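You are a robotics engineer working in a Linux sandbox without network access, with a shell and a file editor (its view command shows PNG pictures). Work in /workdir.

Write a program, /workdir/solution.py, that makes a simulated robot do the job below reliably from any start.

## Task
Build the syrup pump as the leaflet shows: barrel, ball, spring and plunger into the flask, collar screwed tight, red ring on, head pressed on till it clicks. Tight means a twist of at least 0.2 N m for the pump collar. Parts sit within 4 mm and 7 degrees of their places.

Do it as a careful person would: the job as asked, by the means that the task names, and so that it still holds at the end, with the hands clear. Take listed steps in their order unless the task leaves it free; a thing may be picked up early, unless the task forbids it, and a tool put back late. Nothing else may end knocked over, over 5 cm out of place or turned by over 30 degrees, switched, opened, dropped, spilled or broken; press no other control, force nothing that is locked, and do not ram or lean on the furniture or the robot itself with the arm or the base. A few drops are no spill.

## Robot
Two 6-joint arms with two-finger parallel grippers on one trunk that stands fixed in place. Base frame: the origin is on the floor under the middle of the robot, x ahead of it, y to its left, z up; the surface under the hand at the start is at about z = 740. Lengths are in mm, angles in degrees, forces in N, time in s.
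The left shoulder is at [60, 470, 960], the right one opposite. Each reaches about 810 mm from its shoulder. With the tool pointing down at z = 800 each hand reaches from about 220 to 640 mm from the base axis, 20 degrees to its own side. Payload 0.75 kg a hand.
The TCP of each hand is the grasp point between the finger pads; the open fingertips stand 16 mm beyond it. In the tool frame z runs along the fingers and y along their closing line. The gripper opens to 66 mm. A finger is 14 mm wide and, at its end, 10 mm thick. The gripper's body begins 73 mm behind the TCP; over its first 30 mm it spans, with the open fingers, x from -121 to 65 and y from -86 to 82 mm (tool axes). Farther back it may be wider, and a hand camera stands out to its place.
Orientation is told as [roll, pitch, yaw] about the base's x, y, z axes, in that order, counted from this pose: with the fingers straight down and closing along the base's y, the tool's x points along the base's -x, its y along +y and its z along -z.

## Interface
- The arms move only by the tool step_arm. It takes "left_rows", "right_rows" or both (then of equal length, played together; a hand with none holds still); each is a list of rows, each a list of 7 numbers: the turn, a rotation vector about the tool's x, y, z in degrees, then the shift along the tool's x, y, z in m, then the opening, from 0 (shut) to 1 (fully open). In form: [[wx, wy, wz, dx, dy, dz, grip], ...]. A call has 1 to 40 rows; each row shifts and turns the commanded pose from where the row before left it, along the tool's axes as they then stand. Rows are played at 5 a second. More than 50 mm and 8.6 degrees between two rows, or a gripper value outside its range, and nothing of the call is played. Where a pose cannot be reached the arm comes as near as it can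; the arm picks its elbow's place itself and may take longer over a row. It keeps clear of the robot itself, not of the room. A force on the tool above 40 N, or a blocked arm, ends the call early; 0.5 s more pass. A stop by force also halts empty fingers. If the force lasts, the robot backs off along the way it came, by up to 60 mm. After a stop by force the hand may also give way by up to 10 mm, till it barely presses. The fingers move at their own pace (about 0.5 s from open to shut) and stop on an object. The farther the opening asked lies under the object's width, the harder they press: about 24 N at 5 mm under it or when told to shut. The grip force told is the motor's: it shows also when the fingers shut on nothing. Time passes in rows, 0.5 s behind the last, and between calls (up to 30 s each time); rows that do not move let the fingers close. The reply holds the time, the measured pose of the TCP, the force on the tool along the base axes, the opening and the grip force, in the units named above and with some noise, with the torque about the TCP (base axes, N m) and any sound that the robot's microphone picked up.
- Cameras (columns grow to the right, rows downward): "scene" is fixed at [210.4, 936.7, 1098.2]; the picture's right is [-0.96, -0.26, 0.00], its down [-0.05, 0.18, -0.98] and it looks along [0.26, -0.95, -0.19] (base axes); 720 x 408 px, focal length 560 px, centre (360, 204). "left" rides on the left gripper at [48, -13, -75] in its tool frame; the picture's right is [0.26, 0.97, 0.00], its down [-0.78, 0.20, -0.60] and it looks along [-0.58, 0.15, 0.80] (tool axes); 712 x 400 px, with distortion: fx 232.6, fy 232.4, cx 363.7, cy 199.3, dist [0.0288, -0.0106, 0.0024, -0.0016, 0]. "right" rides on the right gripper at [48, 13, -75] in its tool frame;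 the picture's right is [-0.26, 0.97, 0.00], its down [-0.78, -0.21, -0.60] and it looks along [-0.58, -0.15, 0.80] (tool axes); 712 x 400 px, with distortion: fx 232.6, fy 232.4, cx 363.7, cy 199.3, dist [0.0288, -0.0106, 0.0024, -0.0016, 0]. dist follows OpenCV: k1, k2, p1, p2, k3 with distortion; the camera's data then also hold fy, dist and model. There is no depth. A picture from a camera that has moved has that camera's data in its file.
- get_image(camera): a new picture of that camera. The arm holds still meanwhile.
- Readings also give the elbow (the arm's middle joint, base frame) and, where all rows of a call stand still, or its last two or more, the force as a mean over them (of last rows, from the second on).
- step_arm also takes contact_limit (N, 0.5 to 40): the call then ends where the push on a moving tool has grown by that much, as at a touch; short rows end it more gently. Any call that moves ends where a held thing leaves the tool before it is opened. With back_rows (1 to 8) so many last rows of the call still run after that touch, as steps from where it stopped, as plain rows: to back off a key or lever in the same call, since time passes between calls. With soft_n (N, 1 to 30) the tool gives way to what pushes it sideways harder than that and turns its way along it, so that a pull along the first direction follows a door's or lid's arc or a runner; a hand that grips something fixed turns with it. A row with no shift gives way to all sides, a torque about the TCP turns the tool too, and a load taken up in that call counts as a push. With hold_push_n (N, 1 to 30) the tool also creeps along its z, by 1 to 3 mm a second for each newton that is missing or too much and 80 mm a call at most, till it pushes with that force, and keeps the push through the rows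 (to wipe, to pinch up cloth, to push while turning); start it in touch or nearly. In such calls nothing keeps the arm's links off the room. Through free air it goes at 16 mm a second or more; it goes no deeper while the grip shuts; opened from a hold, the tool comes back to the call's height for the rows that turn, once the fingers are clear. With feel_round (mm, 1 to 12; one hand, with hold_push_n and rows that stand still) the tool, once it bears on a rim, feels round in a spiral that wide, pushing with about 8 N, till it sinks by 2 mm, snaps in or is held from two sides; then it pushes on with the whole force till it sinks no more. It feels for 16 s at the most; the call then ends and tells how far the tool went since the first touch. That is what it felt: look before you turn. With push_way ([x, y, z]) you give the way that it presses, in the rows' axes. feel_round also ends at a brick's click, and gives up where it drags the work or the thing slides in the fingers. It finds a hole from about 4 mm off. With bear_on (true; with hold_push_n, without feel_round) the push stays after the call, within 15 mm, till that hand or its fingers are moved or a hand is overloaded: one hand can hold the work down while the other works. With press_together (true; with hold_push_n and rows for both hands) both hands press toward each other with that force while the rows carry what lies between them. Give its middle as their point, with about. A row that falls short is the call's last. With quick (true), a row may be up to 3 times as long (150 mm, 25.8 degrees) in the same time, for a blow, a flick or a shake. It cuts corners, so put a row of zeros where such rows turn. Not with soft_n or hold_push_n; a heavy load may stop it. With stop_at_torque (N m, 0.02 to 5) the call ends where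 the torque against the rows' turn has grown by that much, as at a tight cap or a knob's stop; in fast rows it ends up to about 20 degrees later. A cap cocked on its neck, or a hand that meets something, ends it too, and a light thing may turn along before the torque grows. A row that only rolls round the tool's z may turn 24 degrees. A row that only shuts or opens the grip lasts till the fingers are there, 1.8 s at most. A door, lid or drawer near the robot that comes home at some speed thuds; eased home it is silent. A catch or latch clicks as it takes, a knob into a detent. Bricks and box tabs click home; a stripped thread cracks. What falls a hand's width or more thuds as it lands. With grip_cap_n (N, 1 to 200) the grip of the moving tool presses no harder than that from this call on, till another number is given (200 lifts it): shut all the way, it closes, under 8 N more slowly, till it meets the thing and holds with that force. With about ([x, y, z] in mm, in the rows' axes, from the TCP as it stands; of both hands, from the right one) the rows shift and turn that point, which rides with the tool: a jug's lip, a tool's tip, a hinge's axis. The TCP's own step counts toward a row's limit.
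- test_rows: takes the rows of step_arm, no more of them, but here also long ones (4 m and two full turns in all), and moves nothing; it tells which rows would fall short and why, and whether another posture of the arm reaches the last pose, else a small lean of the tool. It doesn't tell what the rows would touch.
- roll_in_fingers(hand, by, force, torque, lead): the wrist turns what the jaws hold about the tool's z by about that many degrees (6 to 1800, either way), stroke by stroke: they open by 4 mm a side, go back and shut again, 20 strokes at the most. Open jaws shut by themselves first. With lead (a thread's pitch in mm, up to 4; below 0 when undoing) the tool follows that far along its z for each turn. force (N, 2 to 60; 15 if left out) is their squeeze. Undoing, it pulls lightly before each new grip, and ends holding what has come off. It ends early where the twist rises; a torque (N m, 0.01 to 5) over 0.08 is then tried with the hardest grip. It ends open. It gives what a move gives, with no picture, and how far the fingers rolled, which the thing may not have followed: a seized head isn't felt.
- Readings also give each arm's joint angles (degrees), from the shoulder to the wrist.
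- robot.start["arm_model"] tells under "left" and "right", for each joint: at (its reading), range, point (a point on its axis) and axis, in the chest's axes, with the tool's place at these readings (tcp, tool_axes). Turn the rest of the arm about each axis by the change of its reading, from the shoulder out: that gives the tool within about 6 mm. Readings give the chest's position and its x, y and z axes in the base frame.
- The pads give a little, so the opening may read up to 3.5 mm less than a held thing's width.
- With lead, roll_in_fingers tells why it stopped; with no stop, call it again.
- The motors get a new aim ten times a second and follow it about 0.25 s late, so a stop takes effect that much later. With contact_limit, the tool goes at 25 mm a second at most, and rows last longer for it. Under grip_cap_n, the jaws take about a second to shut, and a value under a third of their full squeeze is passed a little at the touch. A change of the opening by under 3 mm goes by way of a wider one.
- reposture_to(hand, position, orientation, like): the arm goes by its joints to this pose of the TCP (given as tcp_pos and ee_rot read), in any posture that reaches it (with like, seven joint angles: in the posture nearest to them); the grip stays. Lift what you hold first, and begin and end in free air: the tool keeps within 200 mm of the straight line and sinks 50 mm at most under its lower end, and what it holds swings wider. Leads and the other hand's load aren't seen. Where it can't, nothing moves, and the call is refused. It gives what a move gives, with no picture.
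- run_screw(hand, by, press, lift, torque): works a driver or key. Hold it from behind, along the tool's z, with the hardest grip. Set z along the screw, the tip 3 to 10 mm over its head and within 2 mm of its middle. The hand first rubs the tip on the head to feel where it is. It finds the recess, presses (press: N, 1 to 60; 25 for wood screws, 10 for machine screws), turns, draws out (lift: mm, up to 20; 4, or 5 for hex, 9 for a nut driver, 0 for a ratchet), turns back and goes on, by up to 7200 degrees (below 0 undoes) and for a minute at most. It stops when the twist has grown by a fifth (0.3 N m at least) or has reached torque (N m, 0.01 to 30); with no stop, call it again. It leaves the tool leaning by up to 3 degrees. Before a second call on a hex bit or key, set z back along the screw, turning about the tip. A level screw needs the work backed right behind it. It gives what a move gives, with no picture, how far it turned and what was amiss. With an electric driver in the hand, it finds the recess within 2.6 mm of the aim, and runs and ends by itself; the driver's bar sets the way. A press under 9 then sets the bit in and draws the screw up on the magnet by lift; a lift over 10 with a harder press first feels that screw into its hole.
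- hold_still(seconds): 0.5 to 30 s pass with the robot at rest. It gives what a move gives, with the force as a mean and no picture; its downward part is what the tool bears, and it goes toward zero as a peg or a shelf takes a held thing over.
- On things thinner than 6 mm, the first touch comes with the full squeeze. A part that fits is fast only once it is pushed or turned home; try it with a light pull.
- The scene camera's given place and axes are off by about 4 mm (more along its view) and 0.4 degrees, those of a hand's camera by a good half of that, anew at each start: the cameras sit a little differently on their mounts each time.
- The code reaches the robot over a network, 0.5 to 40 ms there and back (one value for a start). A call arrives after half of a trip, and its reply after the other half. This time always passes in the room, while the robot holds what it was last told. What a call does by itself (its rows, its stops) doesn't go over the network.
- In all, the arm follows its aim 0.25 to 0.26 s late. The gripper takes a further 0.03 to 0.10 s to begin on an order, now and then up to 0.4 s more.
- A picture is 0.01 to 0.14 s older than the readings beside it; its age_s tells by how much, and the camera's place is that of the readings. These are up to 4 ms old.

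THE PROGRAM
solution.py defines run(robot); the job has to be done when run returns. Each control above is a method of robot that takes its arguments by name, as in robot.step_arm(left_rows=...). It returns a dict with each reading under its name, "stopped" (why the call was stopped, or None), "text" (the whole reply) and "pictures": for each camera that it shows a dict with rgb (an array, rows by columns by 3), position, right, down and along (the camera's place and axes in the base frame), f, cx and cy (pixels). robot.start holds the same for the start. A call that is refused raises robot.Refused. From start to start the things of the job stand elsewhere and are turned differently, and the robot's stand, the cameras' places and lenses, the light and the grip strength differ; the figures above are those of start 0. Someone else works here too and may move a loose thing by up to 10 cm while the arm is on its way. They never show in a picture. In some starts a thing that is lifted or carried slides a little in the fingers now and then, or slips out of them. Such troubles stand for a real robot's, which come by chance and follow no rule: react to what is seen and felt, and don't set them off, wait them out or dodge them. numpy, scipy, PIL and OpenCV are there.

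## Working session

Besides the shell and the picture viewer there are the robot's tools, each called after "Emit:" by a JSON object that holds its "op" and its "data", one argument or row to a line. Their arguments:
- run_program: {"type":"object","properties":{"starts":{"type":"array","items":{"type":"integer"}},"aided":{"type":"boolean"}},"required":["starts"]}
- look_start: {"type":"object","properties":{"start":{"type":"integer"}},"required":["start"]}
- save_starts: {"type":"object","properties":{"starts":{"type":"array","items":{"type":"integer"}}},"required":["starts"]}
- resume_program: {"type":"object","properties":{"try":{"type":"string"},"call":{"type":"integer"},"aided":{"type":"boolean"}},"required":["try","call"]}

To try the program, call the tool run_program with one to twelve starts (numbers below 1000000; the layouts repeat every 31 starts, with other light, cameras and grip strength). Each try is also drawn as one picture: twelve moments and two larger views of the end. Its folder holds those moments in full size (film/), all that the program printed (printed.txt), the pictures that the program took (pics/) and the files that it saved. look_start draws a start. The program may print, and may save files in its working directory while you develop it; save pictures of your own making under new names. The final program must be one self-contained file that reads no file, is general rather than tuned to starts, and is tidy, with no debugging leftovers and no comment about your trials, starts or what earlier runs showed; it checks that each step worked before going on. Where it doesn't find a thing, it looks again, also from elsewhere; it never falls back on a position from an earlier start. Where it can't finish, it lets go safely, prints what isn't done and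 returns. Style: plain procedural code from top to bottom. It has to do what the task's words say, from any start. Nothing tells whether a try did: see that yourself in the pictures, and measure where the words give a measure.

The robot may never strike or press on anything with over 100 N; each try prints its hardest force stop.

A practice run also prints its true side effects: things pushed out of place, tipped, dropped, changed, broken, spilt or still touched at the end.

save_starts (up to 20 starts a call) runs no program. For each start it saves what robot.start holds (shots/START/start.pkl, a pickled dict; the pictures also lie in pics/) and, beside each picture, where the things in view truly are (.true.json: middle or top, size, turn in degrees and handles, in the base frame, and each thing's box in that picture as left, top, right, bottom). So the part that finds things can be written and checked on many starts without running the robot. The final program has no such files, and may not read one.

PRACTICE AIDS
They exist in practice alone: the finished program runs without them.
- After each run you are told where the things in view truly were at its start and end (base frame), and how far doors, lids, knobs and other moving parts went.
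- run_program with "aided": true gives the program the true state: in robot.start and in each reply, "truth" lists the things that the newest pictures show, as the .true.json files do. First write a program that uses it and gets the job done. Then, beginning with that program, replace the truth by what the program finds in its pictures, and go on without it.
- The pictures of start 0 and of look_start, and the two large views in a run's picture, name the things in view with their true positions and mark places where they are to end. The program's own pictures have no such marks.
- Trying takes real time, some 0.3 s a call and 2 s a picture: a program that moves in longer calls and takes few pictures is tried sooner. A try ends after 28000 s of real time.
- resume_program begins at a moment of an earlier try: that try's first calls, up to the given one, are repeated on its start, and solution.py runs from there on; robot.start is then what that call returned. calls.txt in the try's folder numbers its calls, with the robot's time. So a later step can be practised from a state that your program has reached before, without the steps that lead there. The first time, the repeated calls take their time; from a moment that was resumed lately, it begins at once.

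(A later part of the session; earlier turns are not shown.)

```bash
cd /workdir && cat src/60_grasp.py src/70_handle.py
```

```text
# ---------------------------------------------------------------- choosing grips

# Where on its axis a part may be pinched: the height, its width there and what speaks against it.
PINCHES = {"barrel": ((108, 23.5, 0), (122, 23.5, 0.5), (88, 23.5, 1), (48, 8, 3), (25, 8, 5)),
           "ball": ((6, 12, 0),), "spring": ((22, 15.2, 0), (8, 15.2, 0.3), (15, 15.2, 1.5)),
           "plunger": ((60, 10, 0), (42, 10, 2)), "collar": ((10, 43, 0),), "ring": ((6.5, 22, 0),),
           "head": ((22, 32, 0), (6, 22, 2))}
PAD = np.array([3.0, 0.0, 9.0])

# Heights of a part's lower end over the flask's foot: where it belongs, where it first meets the pump,
# and the span in which it may be let go.
SEAT = {"barrel": 15, "ball": 86, "spring": 99, "plunger": 129, "collar": 136, "ring": 156.3, "head": 190}
ENTRY = {"barrel": 150, "ball": 153, "spring": 153, "plunger": 153, "collar": 203.3, "ring": 203.3, "head": 203.3}
LET_GO = {"barrel": (25, 77), "ball": (151, 161), "spring": (135, 147), "plunger": (131, 141), "collar": (143, 147),
          "ring": (159, 189), "head": (194, 196)}

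# The ways to set a part down: which of its own directions points down, and what speaks against it.
SET_DOWN = {"barrel": [((1, 0, -0.065), 0)], "ball": [((0, 0, -1), 0)], "spring": [((0, 0, -1), 0), ((1, 0, 0), 3)],
            "plunger": [((0, 0, -1), 0), ((1, 0, 0.055), 5)], "collar": [((0, 0, -1), 0), ((1, 0, 0), 7)],
            "ring": [((0, 0, -1), 0), ((1, 0, 0), 7)],
            "head": [((0, 0, -1), 0), ((0.2, 0.96, -0.2), 6), ((0.2, -0.96, -0.2), 6), ((0, 0, 1), 8),
                     ((-0.7, 0.7, -0.25), 12), ((-0.7, -0.7, -0.25), 12)]}
BOTH_REACH = np.array([345.0, 20.0, 0.0])


def resting(name, down, angle):
    """The part's pose with its middle over the origin, lying on a floor at height zero."""
    axes = about_z(angle) @ frame_on(-np.array(down, float)).T
    place = -HEIGHT[name] / 2 * axes[:, 2]
    return np.r_[place[:2], -(SURFACE[name] @ axes[2]).min()], axes


def on_pump(height, angle=0.0):
    return STATE["things"]["flask"][0] + height * UP, about_z(angle)


def pump_solids(but=()):
    """The flask and what shows of the parts already on it."""
    return [solid for name in ["flask"] + STATE["built"] if name in STATE["things"] and name not in but
            for solid in solids_of(name, STATE["things"][name])]


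def tool_for(pose, in_hand):
    """The tool's pose that gives the held part this pose."""
    axes = pose[1] @ in_hand[1].T
    return pose[0] - axes @ in_hand[0], axes


def lean_of(in_hand):
    """The angle from the fingers to the held part's axis: 0 as when taken from straight above,
    more than 0 with the camera on the upper side."""
    axis = in_hand[1][:, 2]
    return np.degrees(np.arctan2(axis[0], -axis[2]))


def ways_held(name, in_hand):
    """The poses in the hand that come to the same for this part; a round part's x points away from the hand."""
    if name == "head":
        return [in_hand]
    ways, axis = [], in_hand[1][:, 2]
    if name == "ball":
        uprights = [about_y(-lean) @ -UP for lean in (0, -12, 12, -24, 24)]
    else:
        uprights = [axis, -axis] if name in ("spring", "ring") else [axis]
    for z in uprights:
        x = unit(np.cross([0, 1, 0], z))
        x = x if x[2] >= 0 else -x
        ways.append((middle_of(name, in_hand) - HEIGHT[name] / 2 * z, np.column_stack([x, np.cross(z, x), z])))
    return ways


def let_go_height(name, in_hand, width):
    """How low the part can be brought before the fingers come too near the pump; None if that is too high."""
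    points, radii = (np.concatenate(part) for part in zip(*[hand_points("left", width + more) for more in (0, 12)]))
    for height in np.arange(LET_GO[name][0], LET_GO[name][1] + 1, 2):
        if gap_to(pump_solids(), carry(tool_for(on_pump(height), in_hand), points), radii, 3) > 1.8:
            return height
    return None


def way_onto_pump(name, in_hand, width, margin):
    """How the left hand best brings the part on: (cost, pose in the hand, heading, height to let go), or None."""
    options = []
    for way in ways_held(name, in_hand):
        height = let_go_height(name, way, width) if -52 < lean_of(way) < 125 else None
        for angle in range(0, 360, 15) if height else ():
            path = [reachable("left", tool_for(on_pump(z, angle), way), margin) for z in (height, ENTRY[name] + 16)]
            if path[0] is not None and path[1] is not None and abs(path[0] - path[1]).max() < 60:
                cost = max(map(posture_cost, path)) + (abs(lean_of(way)) / 25 if name != "barrel" else 0)
                options.append((cost, way, angle, height, path))
    others = standing_solids(but=["flask", name] + STATE["built"])
    for *plan, path in cheapest_first(options)[:20]:
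        if is_clear("left", path, width + 12, others, None, 2 + margin, 2 + margin) \
                and is_clear("left", path, width + 12, pump_solids(), None, 1, 1):
            return plan
    return None


def ways_down(name, in_hand):
    """The ways to set the held part down, each as (cost, pose in the hand, which of its directions points down)."""
    ways = []
    for way in ways_held(name, in_hand):
        for down, cost in SET_DOWN[name]:
            tool = tool_for(resting(name, down, 0), way)
            tilt, points = angle_between(tool[1][:, 2], -UP), carry(tool, hand_points("left", 40)[0])
            if tilt < 56 and points[:, 2].min() > -4 and points[2 * len(FINGER_POINTS):, 2].min() > 5:
                ways.append((cost + tilt / 15 + 6 * abs(tool[1][2, 1]), way, down))
    return ways


def grip_options(hand, name, pose, pinch):
    """Tool poses within reach that would pinch the part across its axis, each after its cost."""
    height, width, against = pinch
    axis, centre = pose[1][:, 2], carry(pose, (0, 0, height))
    level = unit(np.cross(UP, axis) + 1e-6 * heading(bearing(centre - shoulder(hand)) + 90))
    tips = np.vstack([on_finger(FINGER_POINTS[:18], width + 9, side) for side in (-1, 1)])
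    options = []
    for around in range(0, 360, 10):
        across = turn(around * axis) @ level
        if abs(across[2]) > 0.55:
            continue
        down = unit(across[2] * across - UP)
        for tilt in range(-60, 61, 5):
            along = turn(tilt * across) @ down
            axes = np.column_stack([np.cross(across, along), across, along])
            place = centre - axes @ PAD
            short = max(1.5 - floor_distance(carry((place, axes), tips)).min(), 0) / -along[2]
            q = reachable(hand, (place - short * along, axes)) if short < 5.6 else None
            if q is not None:
                cost = against + abs(tilt) / 12 + 8 * abs(across[2]) + short / 3 + posture_cost(q)
                options.append((cost, (place - short * along, axes)))
    return options


def grip_gap(hand, name, pose, tool, width, opening):
    """The room that a grip, and the way straight in to it, leave to other things; 0 if it can't be done."""
    others, own = standing_solids(but=(name,)), solids_of(name, pose)

    def room(stops):
        least = np.inf
        for shift, apart in stops:
            q = reachable(hand, moved(tool, shift), -1)
            if q is None:
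                return 0
            to_things, to_table = arm_gaps(hand, q, apart, others)
            points, radii = arm_points(hand, q, apart)
            least = min(least, to_things, 2 * (floor_distance(points) - radii)[2 * len(FINGER_POINTS):].min())
            if least < 1.5 or to_table < 1 or gap_to(own, points, radii, 4) < min((apart - width) / 2 - 1, 2):
                return 0
        return least

    at_part = room([(0, opening), (0, width)])
    return at_part and min(at_part, max(room([(length * way, opening) for length in (12, 24, 40)])
                                        for way in (UP, -tool[1][:, 2])))


def cost_onward(hand, name, in_hand, width, detour):
    """What it still takes to get a part held like this onto the pump; detour is the cost of setting it down first."""
    plan = way_onto_pump(name, in_hand, width, 5) if hand == "left" else None
    return plan[0] if plan else detour + min([way[0] for way in ways_down(name, in_hand)], default=np.inf)


def choose_grip(name, pose, detour, like=None):
    """The best grip on the part, or None. With like, an earlier choice, one near to that is preferred."""
    options = []
    for hand in HANDS if detour < np.inf else ("left",):
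        for pinch in PINCHES[name]:
            for cost, tool in grip_options(hand, name, pose, pinch):
                if like:
                    cost += 2 * (hand != like["hand"]) + min(np.linalg.norm(turn_of(tool[1].T @ like["tool"][1])) / 12, 2)
                options.append((cost + (detour if hand == "right" else 0), cost, hand, tool, pinch))
    best, onward = {"cost": np.inf}, {}
    for least, cost, hand, tool, (height, width, _) in cheapest_first(options):
        if least >= best["cost"]:
            break
        in_hand = relative(tool, pose)
        key = hand, height, round(lean_of(in_hand) / 5), round(in_hand[1][1, 0] * 4) * (name == "head")
        if key not in onward:
            onward[key] = cost_onward(hand, name, in_hand, width, detour)
        for opening, narrow in ((width + 9, 2), (min(width + 16, FULL_OPEN), 0)):
            gap = grip_gap(hand, name, pose, tool, width, opening) if cost + onward[key] < best["cost"] else 0
            if not gap:
                break
            total = cost + onward[key] + narrow + max(14 - gap, 0) / 2.5 + 2 * max(4 - gap, 0)
            if total < best["cost"]:
                best = {"cost": total, "hand": hand, "tool": tool, "pinch": (height, width), "opening": opening, "gap": gap}
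    return best if best["cost"] < np.inf else None


def push_from(name, way, length):
    """The hand and the tool's pose from which shut fingers can best shove the part this way, or None."""
    pose, others, options = STATE["things"][name], standing_solids(but=(name,)), []
    centre = carry(pose, (0, 0, PINCHES[name][0][0]))
    for hand, tilt, angle in [(hand, tilt, angle) for hand in HANDS for tilt in range(0, 57, 14) for angle in range(0, 360, 30)]:
        axes = about_z(bearing(centre - shoulder(hand))) @ about_y(180 - tilt) @ about_z(angle)
        points = hand_points(hand, 0)[0] @ axes.T
        place = np.r_[centre[:2], floor_under(centre) + 3] - points[points[:, 2].argmin()]
        while gap_to(solids_of(name, pose), place + points) < 7:
            place = place - 3 * way
        path = [reachable(hand, (place + share * (length + 7) * way, axes)) for share in (0, 0.33, 0.67, 1)]
        if all(q is not None for q in path) and is_clear(hand, path, 0, others, None, 3, 2):
            options.append((tilt / 15 + posture_cost(path[0]) + 2 * abs(way @ axes[:, 1]), hand, (place, axes)))
    return next(((hand, tool) for _, hand, tool in cheapest_first(options)
                 if way_out(hand, tool, 0, standing_solids())[0] > 2), None)


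def choose_shove(name, detour):
    """How to shove a part that can't be gripped to where it can: the hand, the tool's first pose and the shift."""
    pose, others, options = STATE["things"][name], standing_solids(but=(name,)), []
    points = carry(pose, SURFACE[name][::10])
    for length in (30, 55):
        for way in circle(12):
            swept = np.vstack([points + share * length * way for share in (0.33, 0.67, 1)])
            free = min(gap_to(others, swept), leaflet_distance(swept).min(), floor_distance(swept).min() + 2) > 0
            push = free and swept[:, 0].min() > TABLE_FRONT + 20 and push_from(name, way, length)
            grip = push and choose_grip(name, moved(pose, length * way), detour)
            if grip:
                options.append((grip["cost"], *push, length * way))
        if options:
            return cheapest_first(options)[0][1:]
    raise Trouble(f"there is no way to get at the {name}")


def free_spots():
    """Places on the table and the board with room round them, each after its cost."""
    spots = BOTH_REACH + shifts_within((105, 165, 0), 15) + [30, 0, 0]
    spots[:, 2] = floor_under(spots)
    room = np.min([distance_to(solid, spots + 5 * UP) for solid in standing_solids()], 0)
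    costs = np.linalg.norm((spots - BOTH_REACH)[:, :2], axis=1) / 50 + np.maximum(75 - room, 0) / 12
    return cheapest_first([(cost, spot) for cost, spot in zip(costs, spots) if abs(past_board_edge(spot)) > 18])


def choose_place(hand):
    """Where the hand best sets its part down for the left hand to take: (the part's pose, its pose in the hand)."""
    arm = STATE[hand]
    name, width, spots, options = arm["holds"], arm["pinch"][1], free_spots()[:60], []
    for cost, way, down in ways_down(name, arm["in_hand"]):
        for angle in range(0, 360, 20):
            rest = resting(name, down, angle)
            for more, spot in spots:
                q = reachable(hand, tool_for(moved(rest, spot), way), 2)
                if q is not None:
                    options.append((cost + more + posture_cost(q), moved(rest, spot), way, down))
    found = []
    for cost, pose, way, down in cheapest_first(options):
        if found and cost + 3 > cheapest_first(found)[0][0]:
            break
        tried = [other for _, other, _, side in found if side == down]
        if len(tried) > 4 or any(np.linalg.norm(pose[0] - other[0]) < 40 and np.trace(pose[1].T @ other[1]) > 2 for other in tried):
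            continue
        points, tool = carry(pose, SURFACE[name][::20]), tool_for(pose, way)
        edge = past_board_edge(points)
        if (edge.max() < -5 or edge.min() > 12) and gap_to(standing_solids(), points) > 20 \
                and grip_gap(hand, name, moved(pose, 5 * UP), moved(tool, 5 * UP), width, width + 12) > 6:
            grip = choose_grip(name, pose, np.inf)
            found.append((cost + (grip["cost"] if grip else 30), pose, way, down))
    if not found:
        raise Trouble(f"there is no place to set the {name} down")
    return cheapest_first(found)[0][1:3]


# ---------------------------------------------------------------- taking and setting down

def grips(hand, width):
    """Whether the fingers are shut on something of this width."""
    return width - 4.5 < STATE[hand]["width"] < width + 3


def squared_up(in_hand, height):
    """The part's pose in the hand once the fingers have centred it between them."""
    axis = in_hand[1][:, 2]
    pose = nudged(in_hand, np.r_[0, 0, 0, np.degrees(np.cross(axis, unit(axis * [1, 0, 1])))], height)
    return moved(pose, -carry(pose, (0, 0, height)) * [0, 1, 0])


def shove(name, detour):
    """Shoves a part that can't be gripped where it lies."""
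    hand, tool, shift = choose_shove(name, detour)
    park(OTHER[hand])
    reach_in(hand, tool, 0)
    STATE["things"][name] = moved(STATE["things"][name], shift)
    move_straight(hand, moved(tool, shift + 7 * unit(shift)), 2)
    move_straight(hand, moved(tool, shift), 2)
    back_off(hand)


def take(name, detour):
    """Has a close look at the part and picks it up, with whichever hand does it better."""
    things = STATE["things"]
    grip = choose_grip(name, things[name], detour)
    if grip is None:
        sight_part(name, views_round(middle_of(name, things[name]), 70, 160))
        grip = choose_grip(name, things[name], detour)
    for _ in range(3):
        if grip is None:
            return shove(name, detour)
        hand, looked_from = grip["hand"], grip["tool"]
        park(OTHER[hand])
        set_grip(hand, FULL_OPEN)
        views = two_looks(hand, moved(looked_from, 45 * UP), solids_of(name, things[name]), standing_solids(but=(name,)))
        pose = sight_part(name, views)
        grip = choose_grip(name, things[name], detour, grip)
        if grip and grip["hand"] == hand and np.linalg.norm(grip["tool"][0] - looked_from[0]) < 30 \
                and np.trace(grip["tool"][1].T @ looked_from[1]) > 2.6:
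            break
    else:
        raise Trouble(f"the looks at the {name} do not agree")
    arm, (height, width) = STATE[hand], grip["pinch"]
    reach_in(hand, moved(grip["tool"], pose[0] - things[name][0]), grip["opening"])
    in_hand = squared_up(relative(tool_pose(hand), pose), height)
    set_grip(hand, 0)
    if not grips(hand, width):
        set_grip(hand, grip["opening"])
        raise Trouble(f"the fingers missed the {name}")
    del things[name]
    STATE["ruled_out"].clear()
    arm.update(holds=name, in_hand=in_hand, pinch=grip["pinch"])
    move_straight(hand, moved(tool_pose(hand), 22 * UP), 4)
    back_off(hand)
    sight_load(hand, [look(hand)])


def let_go(hand, pose):
    """Opens the fingers on a part that is to stay at this pose, and backs off."""
    arm = STATE[hand]
    STATE["things"][arm["holds"]], arm["holds"] = pose, None
    set_grip(hand, arm["pinch"][1] + 12)
    back_off(hand)


def put_down(hand):
    """Sets the held part down where the left hand can take it well."""
    arm = STATE[hand]
    park(OTHER[hand])
    name, (pose, in_hand) = arm["holds"], choose_place(hand)
    hold_as(hand, in_hand)
    travel(hand, joints_for(hand, *tool_for(moved(pose, 25 * UP), in_hand)))
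    sight_load(hand, [look(hand)])
    if np.trace(arm["in_hand"][1].T @ in_hand[1]) < 2.95:
        raise Trouble(f"the {name} has turned in the fingers")
    tool = tool_for(pose, arm["in_hand"])
    move_straight(hand, moved(tool, 7 * UP), 4)
    settle(hand, moved(tool, 7 * UP), level=1.5, height=2, tries=3)
    for depth in (2, 5, 8, 11):
        move_straight(hand, moved(tool, -depth * UP), 1.2)
        if tool_pose(hand)[0][2] > tool[0][2] - depth + 2.5:
            break
    play(hand, [bearing_down(hand, arm["q"], 0)])
    if not grips(hand, arm["pinch"][1]) or tool_pose(hand)[0][2] > tool[0][2] + 7:
        raise Trouble(f"the {name} did not come down on the table")
    let_go(hand, pose)


def hold_as(hand, in_hand):
    """Takes another of the poses that come to the same for the held part."""
    arm = STATE[hand]
    pinched = carry(arm["in_hand"], (0, 0, arm["pinch"][0]))
    arm["in_hand"], arm["pinch"] = in_hand, ((pinched - in_hand[0]) @ in_hand[1][:, 2], arm["pinch"][1])


def regain():
    """After a mishap: notes what has left the fingers, and takes both hands into free air."""
    for hand in HANDS:
        arm = STATE[hand]
        name = arm["holds"]
        if name and not grips(hand, arm["pinch"][1]):
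            print(f"the {name} has slipped out of the fingers")
            place, arm["holds"] = middle_of(name, chain(tool_pose(hand), arm["in_hand"])), None
            lose_sight_of(name, place)
            if np.linalg.norm((place - on_pump(0)[0])[:2]) < 12:
                STATE["things"][name], STATE["unchecked"] = on_pump(SEAT[name]), [name]
        if not arm["holds"] and arm["grip"] == 0:
            set_grip(hand, arm["width"] + 14)
        try:
            back_off(hand)
        except Trouble as trouble:
            print(trouble)
```

```bash
cd /workdir && cat src/65_find.py src/66_search.py
```

```text
# ---------------------------------------------------------------- finding things

SEARCH_CENTRE, SEARCH_REACH = np.array([485.0, -10.0, 0.0]), np.array([275.0, 440.0, 0.0])
CELL = 2.0

# The ways in which a part may lie: which of its own directions points down, and how many headings are tried.
RESTS = {"barrel": [((1, 0, -0.065), 48)], "ball": [((0, 0, -1), 1)],
         "spring": [((0, 0, -1), 1), ((1, 0, 0), 15)], "plunger": [((1, 0, 0.055), 36)],
         "collar": [((0, 0, -1), 1), ((0, 0, 1), 1), ((1, 0, 0), 9)], "ring": [((0, 0, -1), 1), ((1, 0, 0), 9)],
         "head": [((0, 0, -1), 24), ((0, 0, 1), 24), ((0.2, 0.96, -0.2), 24), ((0.2, -0.96, -0.2), 24)]}
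LIKELY = 0.22


def on_sheet(across, up):
    return np.multiply.outer(across, [0, 1, 0]) + np.multiply.outer(up, LEAFLET_SLOPE)


def find_leaflet(views):
    """Finds the leaflet by its drawing of the pump from above, and its heading by its ruled lines."""
    x, y, _ = circle(20).T
    round_about = np.vstack([on_sheet(-y, x)] * 2)
    middle = on_sheet(-100, 56)
    disc = np.vstack([on_sheet(radius * x, radius * y) for radius in (31, 13.5)])
    spot, shifts = np.array([620, 90, TABLE_Z + middle[2]]), shifts_within((180, 330, 0), 3)
    scores = agreement(views, lambda view: (spot + disc, round_about), shifts, 2)
    if scores.max() < 0.22:
        return None
    across, up = np.meshgrid(np.arange(-190, 200, 10), [7, 16, 103, 190, 277, 308])
    points = np.vstack([disc + middle, on_sheet(across.ravel(), up.ravel())])
    tangents = np.vstack([round_about, on_sheet(np.ones(up.size), np.zeros(up.size))])
    spot, shifts, tries = spot + shifts[scores.argmax()], shifts_within((6, 6, 0), 2), []
    for angle in np.arange(-20, 21):
        pose = spot - about_z(angle) @ middle, about_z(angle)
        scores = agreement(views, lambda view: (carry(pose, points), tangents @ pose[1].T), shifts, 2)
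        tries.append((scores.max(), moved(pose, shifts[scores.argmax()])))
    return best_of(tries)[0][1]


def upright_places(name, views, centre, reach):
    """The few places at which the pictures best show the edges of this thing standing upright."""
    found = []
    for tile in shifts_within(reach + 40, 80) + [*centre[:2], TABLE_Z]:
        score, shift = best_shift(views, solids_of(name, (tile, np.eye(3))), shifts_within((40, 40, 0), 5), 3.5)
        found.append((score, tile + shift))
    return [place for _, place in best_of(found, 6)]


def find_flask(views, centre, reach):
    """The place at which the pictures show the flask, or None."""
    tries = []
    for place in upright_places("flask", views, centre, reach):
        score, shift = best_shift(views, solids_of("flask", (place, np.eye(3))), shifts_within((9, 9, 0), 1.5), 1.2)
        tries.append((score, place + shift))
    score, place = best_of(tries)[0]
    return place if score > 0.2 else None


def open_to_table(view, name):
    """1 where neither the fingers, the leaflet's drawings nor things other than this part are in the way."""
    mask = np.ones_like(free_of_fingers(view))
    sheet = on_sheet(*(grid.ravel() for grid in np.meshgrid(np.linspace(-210, 210, 9), np.linspace(22, 308, 7))))
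    blot_out(mask, view, carry(STATE["leaflet"], sheet), view["pose"])
    blot_out_solids(mask, view, standing_solids(but=(name,)), view["pose"])
    return free_of_fingers(view) * (cv2.erode(mask, np.ones((9, 9))) if name == "spring" else mask)


def seen_from_above(name, views, pictures, grid, share=0.5):
    """What the pictures agree on at each point of the grid, and how many of them show it."""
    values, shown = [], []
    for view, picture in zip(views, pictures):
        pixels = project(view, grid)
        values.append(sample(picture, pixels).reshape(grid.shape[:-1] + (-1,)))
        shown.append(sample(open_to_table(view, name), pixels) > 0.99)
    count = np.sum(shown, 0)
    ranked = np.sort(np.where(np.array(shown)[..., None], values, 99), 0)
    rank = np.maximum(count - 1, 0)[None, ..., None] * share
    fused = sum(np.take_along_axis(ranked, near(rank).astype(int), 0)[0] for near in (np.floor, np.ceil)) / 2
    return np.where(count[..., None] > 0, fused, 1).astype(np.float32), count


def fine_pattern(view):
    """How strongly each spot of the picture is patterned in two directions."""
    across, down = slopes_of(edge_picture(view).mean(2))
    xx, yy, xy = (blur(product, 2.5) for product in (across * across, down * down, across * down))
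    return np.sqrt(np.maximum((xx + yy) / 2 - np.hypot((xx - yy) / 2, xy), 0))


def clues(name, views, grid):
    """From 0 to 1, how much each point of the grid looks like this part."""
    taken = (leaflet_distance(grid.reshape(-1, 3)) < 0).reshape(grid.shape[:2]).astype(np.uint8)
    for solid in standing_solids(but=(name,)):
        fill_hull(taken, (surface_points([solid], 4) - grid[0, 0])[:, 1::-1] / CELL, 1)
    if name == "spring":
        pattern, count = seen_from_above(name, views, [fine_pattern(view) for view in views], grid, 0.4)
        clue, taken = 1.6 * pattern[..., 0] / (pattern[..., 0] + 0.012) - 0.3, cv2.dilate(taken, np.ones((5, 5)))
    else:
        colours, count = seen_from_above(name, views, [whitened(view) for view in views], grid)
        red, green, blue = np.moveaxis(colours, -1, 0)
        if name == "ring":
            clue = ((red - green) / (red + green + 0.1) - 0.15) / 0.2
        elif name == "ball":
            clue = ((blue - red) / (blue + red + 0.1) - 0.2) / 0.2
        elif name in ("collar", "head"):
            clue = (0.42 - colours.max(-1)) / 0.12
        else:
            disc = cv2.getStructuringElement(cv2.MORPH_ELLIPSE, (17, 17))
            lighter = np.min([cv2.morphologyEx(blur(red + lift * (past_board_edge(grid) < 0), 0.8), cv2.MORPH_TOPHAT, disc)
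                              for lift in (0, 0.38)], 0)
            clue = 1.4 * lighter / (lighter + 0.1) - 0.1
    return (np.clip(clue, 0, 1) * np.minimum(count / min(len(views), 2), 1) * (taken == 0)).astype(np.float32)


def footprint(name, pose):
    """A filter that answers to the part's shape from above."""
    cells = np.round(carry(pose, SURFACE[name])[:, :2] / CELL).astype(int)
    half = abs(cells).max() + 6
    inside = np.zeros((2 * half + 1,) * 2, np.uint8)
    inside[tuple((cells + half).T)] = 1
    rim = cv2.dilate(inside, np.ones((11, 11))) - cv2.dilate(inside, np.ones((5, 5)))
    return (inside / inside.sum() - 0.6 * rim / rim.sum()).astype(np.float32)


def rests_of(name):
    return [resting(name, down, 360 * k / count) for down, count in RESTS[name] for k in range(count)]


def is_ruled_out(name, pose):
    """Whether two close looks have already missed the part at this place."""
    return sum(other == name and np.linalg.norm(place - middle_of(name, pose)) < 20 for other, place in STATE["ruled_out"]) > 1


def candidates(name, views, centre, reach):
    """Poses at which the part may lie, each after how well it answers to the clues."""
    grid = (shifts_within(reach, CELL) + [*centre[:2], 0]).reshape(2 * int(reach[0] / CELL) + 1, -1, 3)
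    grid[..., 2] = floor_under(grid)
    found, maps = [], {}
    for pose in rests_of(name):
        height = 5 * round(middle_of(name, pose)[2] / 5)
        if height not in maps:
            maps[height] = clues(name, views, grid + height * UP)
        answer = cv2.filter2D(maps[height], -1, footprint(name, pose), borderType=cv2.BORDER_CONSTANT)
        apart = int(HEIGHT[name] / 6) + 6
        for _ in range(4):
            i, j = np.unravel_index(answer.argmax(), answer.shape)
            found.append((float(answer[i, j]), moved(pose, grid[i, j])))
            answer[max(i - apart, 0):i + apart + 1, max(j - apart, 0):j + apart + 1] = -1
    kept = []
    for answer, pose in best_of(found, 400):
        alike = sum(np.linalg.norm(other[0] - pose[0]) < 25 and other[1][2] @ pose[1][2] > 0.9 for _, other in kept)
        if answer > 0.15 and alike < 2 and len(kept) < 60 and not is_ruled_out(name, pose):
            kept.append((answer, pose))
    if name == "plunger":
        kept += [(0.6, (np.r_[place[:2], floor_under(place)], np.eye(3)))
                 for place in upright_places(name, views, centre, reach)]
    return kept


def variations(name, pose):
    """Other ways in which the part may lie at the same place."""
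    middle = middle_of(name, pose)
    poses = [moved(rest, np.r_[middle[:2], floor_under(middle)]) for rest in rests_of(name)]
    if abs(past_board_edge(middle)) < 25 and name not in ("ball", "spring"):
        poses += [nudged(pose, np.r_[0, 0, 0, tilt * heading(angle)], HEIGHT[name] / 2)
                  for tilt in ((5,) if name == "barrel" else (18, 36)) for angle in range(0, 360, 45)]
    return poses


def clearest(name, pose, views, count=6):
    """The views that show most of the part."""
    points = carry(pose, SURFACE[name][::len(SURFACE[name]) // 40])
    shown = [sample(free_of_fingers(view), project(view, points)).sum() / np.linalg.norm(view["pose"][0] - pose[0])
             * (1 - 0.9 * hidden_by(solids_of("flask", STATE["things"]["flask"])[0], points, view["pose"][0]).mean())
             for view in views]
    return [views[k] for k in np.argsort(shown)[::-1][:count] if shown[k] > 0]


def likeness(name, pose, views, blockers):
    """How well the pictures bear out the part at this pose; over LIKELY they do."""
    score = best_shift(views, solids_of(name, pose), np.zeros((1, 3)), 1.2, blockers)[0]
    return 1.4 * score if name == "spring" else score


def refine(name, pose, views):
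    """Fits a loose part to the pictures. Returns its likeness and its pose."""
    blockers = standing_solids(but=(name,))
    if name == "spring":
        pose = moved(pose, best_shift(views, solids_of(name, pose), shifts_within((2, 2, 1), 1), 1.2, blockers)[1])
        spread, reaches = [1, 1, 1, 0.5, 0.5, 6], (2, 1.5)
    else:
        spread, reaches = [5, 5, 3] + [0.01 if name == "ball" else 12] * 3, (4, 3, 3, 2, 1.5)
    x, _, _ = fit_pose(views, lambda x: solids_of(name, nudged(pose, x, HEIGHT[name] / 2)), spread, reaches, None, blockers, 0.6)
    pose = nudged(pose, x, HEIGHT[name] / 2)
    return likeness(name, pose, views, blockers), pose


def best_fit(name, guesses, views, slack=6, sigma=2):
    """Tries guesses (credit, pose) against the pictures. Returns the best as (likeness + credit, credit, pose)."""
    blockers, tried = standing_solids(but=(name,)), []
    for credit, pose in guesses:
        chosen = clearest(name, pose, views)
        if chosen and gap_to(blockers[len(HOLDERS):], middle_of(name, pose)[None]) > 2:
            score, shift = best_shift(chosen, solids_of(name, pose), shifts_within((slack, slack, 2), 2), sigma, blockers)
            tried.append((score + credit, credit, moved(pose, shift), chosen))
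    fits = [(-1, 0, None)]
    for _, credit, pose, chosen in best_of(tried, 4):
        score, pose = refine(name, pose, chosen)
        fits.append((score + credit, credit, pose))
    return best_of(fits)[0]


def find_part(name, views, centre, reach):
    """The pose at which the pictures show this part, or None."""
    guesses = [(0.3 * answer, pose) for answer, pose in candidates(name, views, centre, reach)]
    score, credit, pose = best_fit(name, guesses, views)
    if pose is not None:
        others = best_fit(name, [(credit, other) for other in variations(name, pose)], views, 8)
        score, credit, pose = best_of([(score, credit, pose), others])[0]
    return pose if score > (0.26 if name == "spring" else 0.38) else None


# ---------------------------------------------------------------- looking round

LOOKOUTS = {"left": [[70, -3, 121, -42, 52, 99], [55, 32, 59, 8, 95, 40], [63, 36, 50, 0, 80, 60],
                     [54, 45, 39, -15, 71, 28], [42, 3, 110, 43, 49, -58], [2, 6, 107, 46, 63, -73],
                     [22, -2, 105, 8, 71, -84], [40, 5, 106, -27, 45, -24]],
            "right": [[60, -25, 134, -40, 62, 18], [36, 16, 91, 17, 52, 76], [57, 33, 63, -24, 82, 91],
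                      [57, 51, 31, -25, 78, 61], [46, 41, 37, 3, 98, 7], [42, 29, 67, -16, 106, -69],
                      [25, 6, 109, 52, 41, -45], [22, 4, 107, 31, 39, -20]]}
OTHER_LOOKOUTS = ([7, -9, 0, 0, 0, 0], [-7, -9, 0, 0, 0, 0])


def tour(hand, offset):
    """Views of the table from the hand's lookouts, with this offset to the joints."""
    arm, views = STATE[hand], []
    if not arm["holds"]:
        set_grip(hand, 0)
    for q in np.add(LOOKOUTS[hand], offset, dtype=float):
        if is_clear(hand, [q], arm["width"], standing_solids(), load_of(hand), 15, 15):
            travel(hand, q)
            views.append(look(hand))
    return views


def survey(offset):
    views = []
    for hand in HANDS:
        park(OTHER[hand])
        views += tour(hand, offset)
    park("right")
    return views


def views_round(place, radius, height):
    """Views of a place from those sides that the nearer arm can reach."""
    hand = min(HANDS, key=lambda hand: np.linalg.norm(place - shoulder(hand)))
    park(OTHER[hand])
    set_grip(hand, FULL_OPEN)
    inward = bearing(shoulder(hand) - place)
    views = [look_from(hand, place + radius * heading(inward + angle) + height * UP, place)
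             for angle in (-150, -95, -35, 35, 95, 150)]
    return [view for view in views if view]


def on_floor(name, pose):
    """The pose made upright if it nearly is, and set on the floor if it is near to it."""
    axis = pose[1][:, 2]
    upright = UP if axis[2] > 0 else -UP
    if angle_between(axis, upright) < 7:
        pose = nudged(pose, np.r_[0, 0, 0, np.degrees(np.cross(axis, upright))], HEIGHT[name] / 2)
    gap = floor_distance(carry(pose, SURFACE[name])).min()
    return moved(pose, -gap * UP) if gap < 20 else pose


def first_look():
    """Calibrates arms and cameras, and finds the board, the leaflet, the flask and the parts."""
    views, open_fingers = [], {hand: [make_view(hand, STATE[hand]["first picture"])] for hand in HANDS}
    for hand in HANDS:
        park(hand)
        renew_command(hand)
    for hand in HANDS:
        views += tour(hand, 0)
        for width in (30, FULL_OPEN):
            set_grip(hand, width)
            open_fingers[hand].append(look(hand))
        calibrate_mount(hand, open_fingers[hand])
        park(hand)
    for offset in (None,) + OTHER_LOOKOUTS:
        views += survey(offset) if offset else []
        if calibrate_joints(views):
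            STATE["leaflet"], flask = find_leaflet(views), find_flask(views, SEARCH_CENTRE, SEARCH_REACH)
            if STATE["leaflet"] is not None and flask is not None:
                break
    else:
        raise Hopeless("the board, the leaflet or the flask is not to be seen")
    STATE["things"]["flask"] = flask, np.eye(3)
    for name in ("ring", "ball", "collar", "head", "barrel", "plunger", "spring"):
        pose = find_part(name, views, SEARCH_CENTRE, SEARCH_REACH)
        if pose is not None:
            STATE["things"][name] = on_floor(name, pose)


def search(name):
    """Looks for a part round the place where it was last, then all over the table, then behind the flask."""
    near = np.array([135.0, 135.0, 0.0])
    for where in ("last place", 0, "flask", *OTHER_LOOKOUTS):
        if where == "last place" and name not in STATE["last place"]:
            continue
        if where in ("last place", "flask"):
            centre = STATE["last place"][name] if where == "last place" else STATE["things"]["flask"][0]
            centre = np.r_[centre[:2], TABLE_Z]
            views, reach = views_round(centre, 120, 250), near
        else:
            views, centre, reach = survey(where), SEARCH_CENTRE, SEARCH_REACH + [30, 60, 0]
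        pose = find_part(name, views, centre, reach) if views else None
        if pose is not None:
            STATE["things"][name] = on_floor(name, pose)
            return
    raise Hopeless(f"the {name} is not to be found")


def lose_sight_of(name, place):
    STATE["things"].pop(name, None)
    STATE["last place"][name] = place


def shift_pump(shift):
    for name in ["flask"] + STATE["built"] + STATE["unchecked"]:
        if name in STATE["things"]:
            STATE["things"][name] = moved(STATE["things"][name], shift)


def sight_part(name, views):
    """Fits a loose part and its neighbours to close views. Returns the part's pose as these views have it."""
    things = STATE["things"]
    guesses = [(0.03, things[name])] + [(0, pose) for pose in variations(name, things[name])]
    score, credit, pose = best_fit(name, guesses, views, 14, 3.5)
    if score - credit < LIKELY:
        STATE["ruled_out"].append((name, middle_of(name, things[name])))
        lose_sight_of(name, middle_of(name, things[name]))
        raise Trouble(f"the {name} is not where it was")
    things[name] = on_floor(name, pose)
    for other in set(things) - {name, "flask", *STATE["built"]}:
        if gap_to(solids_of(other, things[other]), carry(pose, SURFACE[name][::20]), 0, 50) < 50:
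            score, _, fitted = best_fit(other, [(0, things[other])], views, 6, 3.5)
            if score > 1.5 * LIKELY:
                things[other] = on_floor(other, fitted)
    if gap_to(pump_solids(), carry(pose, SURFACE[name][::20]), 0, 50) < 50:
        score, shift = best_shift(views, pump_solids(), shifts_within((6, 6, 0), 1), 2, toll=0.005)
        if score > LIKELY:
            shift_pump(shift)
    return moved(things[name], middle_of(name, pose) - middle_of(name, things[name]))


def sight_load(hand, views):
    """Fits the held part's pose in the hand to these views."""
    arm = STATE[hand]
    name, height = arm["holds"], arm["pinch"][0]
    own = [{**{key: view[key] for key in ("hand", "rgb", "width", "lens")}, "pose": camera_in_tool(hand), "load": [],
            "white": whitened(view)} for view in views]
    tries = []
    for lean in (0,) if name in ("ball", "spring") else range(-24, 25, 3):
        pose = nudged(arm["in_hand"], [0, 0, 0, 0, lean, 0], height)
        score, shift = best_shift(own, solids_of(name, pose), shifts_within((10, 0, 10), 1), 2.5, toll=0.006)
        tries.append((score - 0.002 * abs(lean), moved(pose, shift)))
    pose = best_of(tries)[0][1]
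    spread = {"ball": [1.5, 0.7, 1.5, 0.01, 0.01, 0.01], "spring": [0.2, 0.2, 0.2, 0.01, 0.01, 0.01]}.get(name, [1.5, 0.7, 1.5, 1, 3, 1])
    x = fit_pose(own, lambda x: solids_of(name, nudged(pose, x, height)), spread, (4, 3, 2, 1.5), looseness=0.1)[0]
    arm["in_hand"] = nudged(pose, x, height)
    for view in views:
        view["load"] = solids_of(name, arm["in_hand"])
        del view["free"]
    return likeness(name, arm["in_hand"], own, ())


def sight_pump(views):
    """Moves the pump to where these views show its top, and finds how its stem leans. Returns whether they show it."""
    things = STATE["things"]
    loose = [solid for name in STATE["unchecked"] for solid in solids_of(name, things[name])]
    shift = best_shift(views, pump_solids(), shifts_within((14, 14, 4), 2), 3.5, loose, 0.002)[1]
    top = [(profile, moved(pose, shift)) for profile, pose in pump_solids(but=("flask",)) or pump_solids()]
    hiding = [(profile, moved(pose, shift)) for profile, pose in loose + pump_solids()[:bool(STATE["built"])]]
    x = fit_pose(views, lambda x: [(profile, moved(pose, x)) for profile, pose in top], [2, 2, 2], (5, 3, 2, 1.5, 1.5),
                 None, hiding, 0.1)[0]
    if best_shift(views, [(profile, moved(pose, x)) for profile, pose in top], np.zeros((1, 3)), 1.2, hiding)[0] < 0.16:
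        return False
    shift_pump(shift + x)
    if "plunger" in STATE["built"] and "head" not in things.keys() & {*STATE["built"], *STATE["unchecked"]}:
        stem = things["plunger"]
        x = fit_pose(views, lambda x: solids_of("plunger", nudged(stem, np.r_[x, 0], 0)), [0.5, 0.5, 1, 2, 2],
                     (4, 3, 2, 1.5), None, standing_solids(but=("plunger",)), 0.1)[0]
        things["plunger"] = nudged(stem, np.r_[x, 0], 0)
    return True


def look_at_pump(tool):
    """Has two looks at the pump from near this pose of the left hand; seeks the pump anew if it isn't there."""
    things = STATE["things"]
    wanted = [name for name in STATE["built"] + STATE["unchecked"] if name in things] or ["flask"]
    views = two_looks("left", tool, [solid for name in wanted for solid in solids_of(name, things[name])],
                      standing_solids(but=wanted))
    if STATE["left"]["holds"]:
        sight_load("left", views)
    if sight_pump(views):
        return views
    STATE["label"] = None
    for offset in OTHER_LOOKOUTS:
        place = find_flask(survey(offset), SEARCH_CENTRE, SEARCH_REACH)
        if place is not None:
            shift_pump(place - things["flask"][0])
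            raise Trouble("the flask was not where it had been")
    raise Hopeless("the flask is not to be found")


def sight_on_pump(name, views):
    """Fits a part that should be on the pump. Returns whether the views show it, and its pose."""
    blockers, tries = standing_solids(but=(name,)), []
    for height in np.arange(SEAT[name] + 9, ENTRY[name] + 12, 24):
        for angle in range(0, 360, 10 if name == "head" else 360):
            guess = on_pump(height, angle)
            if name != "spring" or height > 130:
                score, shift = best_shift(views, solids_of(name, guess), shifts_within((3, 3, 12), 1.5), 3, blockers, 0.002)
                tries.append((score, moved(guess, shift)))
    score, pose = best_of([refine(name, pose, views) for _, pose in best_of(tries, 2)])[0]
    return score > LIKELY, pose


def shows_in_bore(name, view):
    """Whether a view straight down the barrel shows the blue of the ball, or the bright top coil of the spring."""
    mouth, picture = on_pump(ENTRY[name]), blur(whitened(view), 0.7)
    if name == "ball":
        outside = np.ones(picture.shape[:2], np.float32)
        blot_out(outside, view, carry(mouth, 12 * circle(16)), view["pose"])
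        return ((picture[..., 2] > 1.6 * picture[..., 0] + 0.02) & (outside == 0)).sum() > 30
    return True


def is_in_bore(name):
    mouth = on_pump(ENTRY[name])[0]
    views = (look_from("left", mouth + height * UP, mouth) for height in (110, 135, 160))
    return any(shows_in_bore(name, view) for view in views if view)


def label_votes(view):
    """For each heading round the flask, how much this view speaks for (above 0) or against the label's brown band."""
    flask = STATE["things"]["flask"]
    flask = moved(flask, best_shift([view], solids_of("flask", flask), shifts_within((6, 6, 0), 0.5), 1.5, toll=0.004)[1])
    points = carry(flask, 47.5 * circle(360) + np.arange(68, 90, 3)[:, None, None] * UP)
    pixels = project(view, points)
    red, _, blue = np.moveaxis(sample(blur(whitened(view), 0.7), pixels), -1, 0)
    brown = np.clip((((red - blue) / (red + blue + 0.05)).max(0) - 0.17) / 0.08, -1, 1)
    facing = (unit(view["pose"][0] - points[3]) * circle(360)).sum(1)
    return brown * np.maximum(facing - 0.15, 0) * (sample(free_of_fingers(view), pixels) > 0.99).all(0)


def find_label():
    """The heading of the flask's label."""
    middle = on_pump(78)[0]
    set_grip("left", FULL_OPEN)
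    votes, side = np.zeros(360), bearing(shoulder("left") - middle)
    for _ in range(7):
        eyes = [middle + radius * heading(side + aside) + height * UP
                for aside in (0, 20, -20, 40, -40, 60, -60, 85, -85) for radius, height in ((170, 150), (130, 170), (100, 190))]
        view = next(filter(None, (look_from("left", eye, middle) for eye in eyes)), None)
        if view:
            votes += label_votes(view)
        within = 89 * ndimage.uniform_filter1d(votes, 89, mode="wrap")
        label = (within + 0.01 * ndimage.gaussian_filter1d(within, 30, mode="wrap")).argmax()
        if within[label] > 5 and abs(wrap(label - side)) < 15:
            return label
        side = label
    raise Trouble("the label is not to be seen")
```

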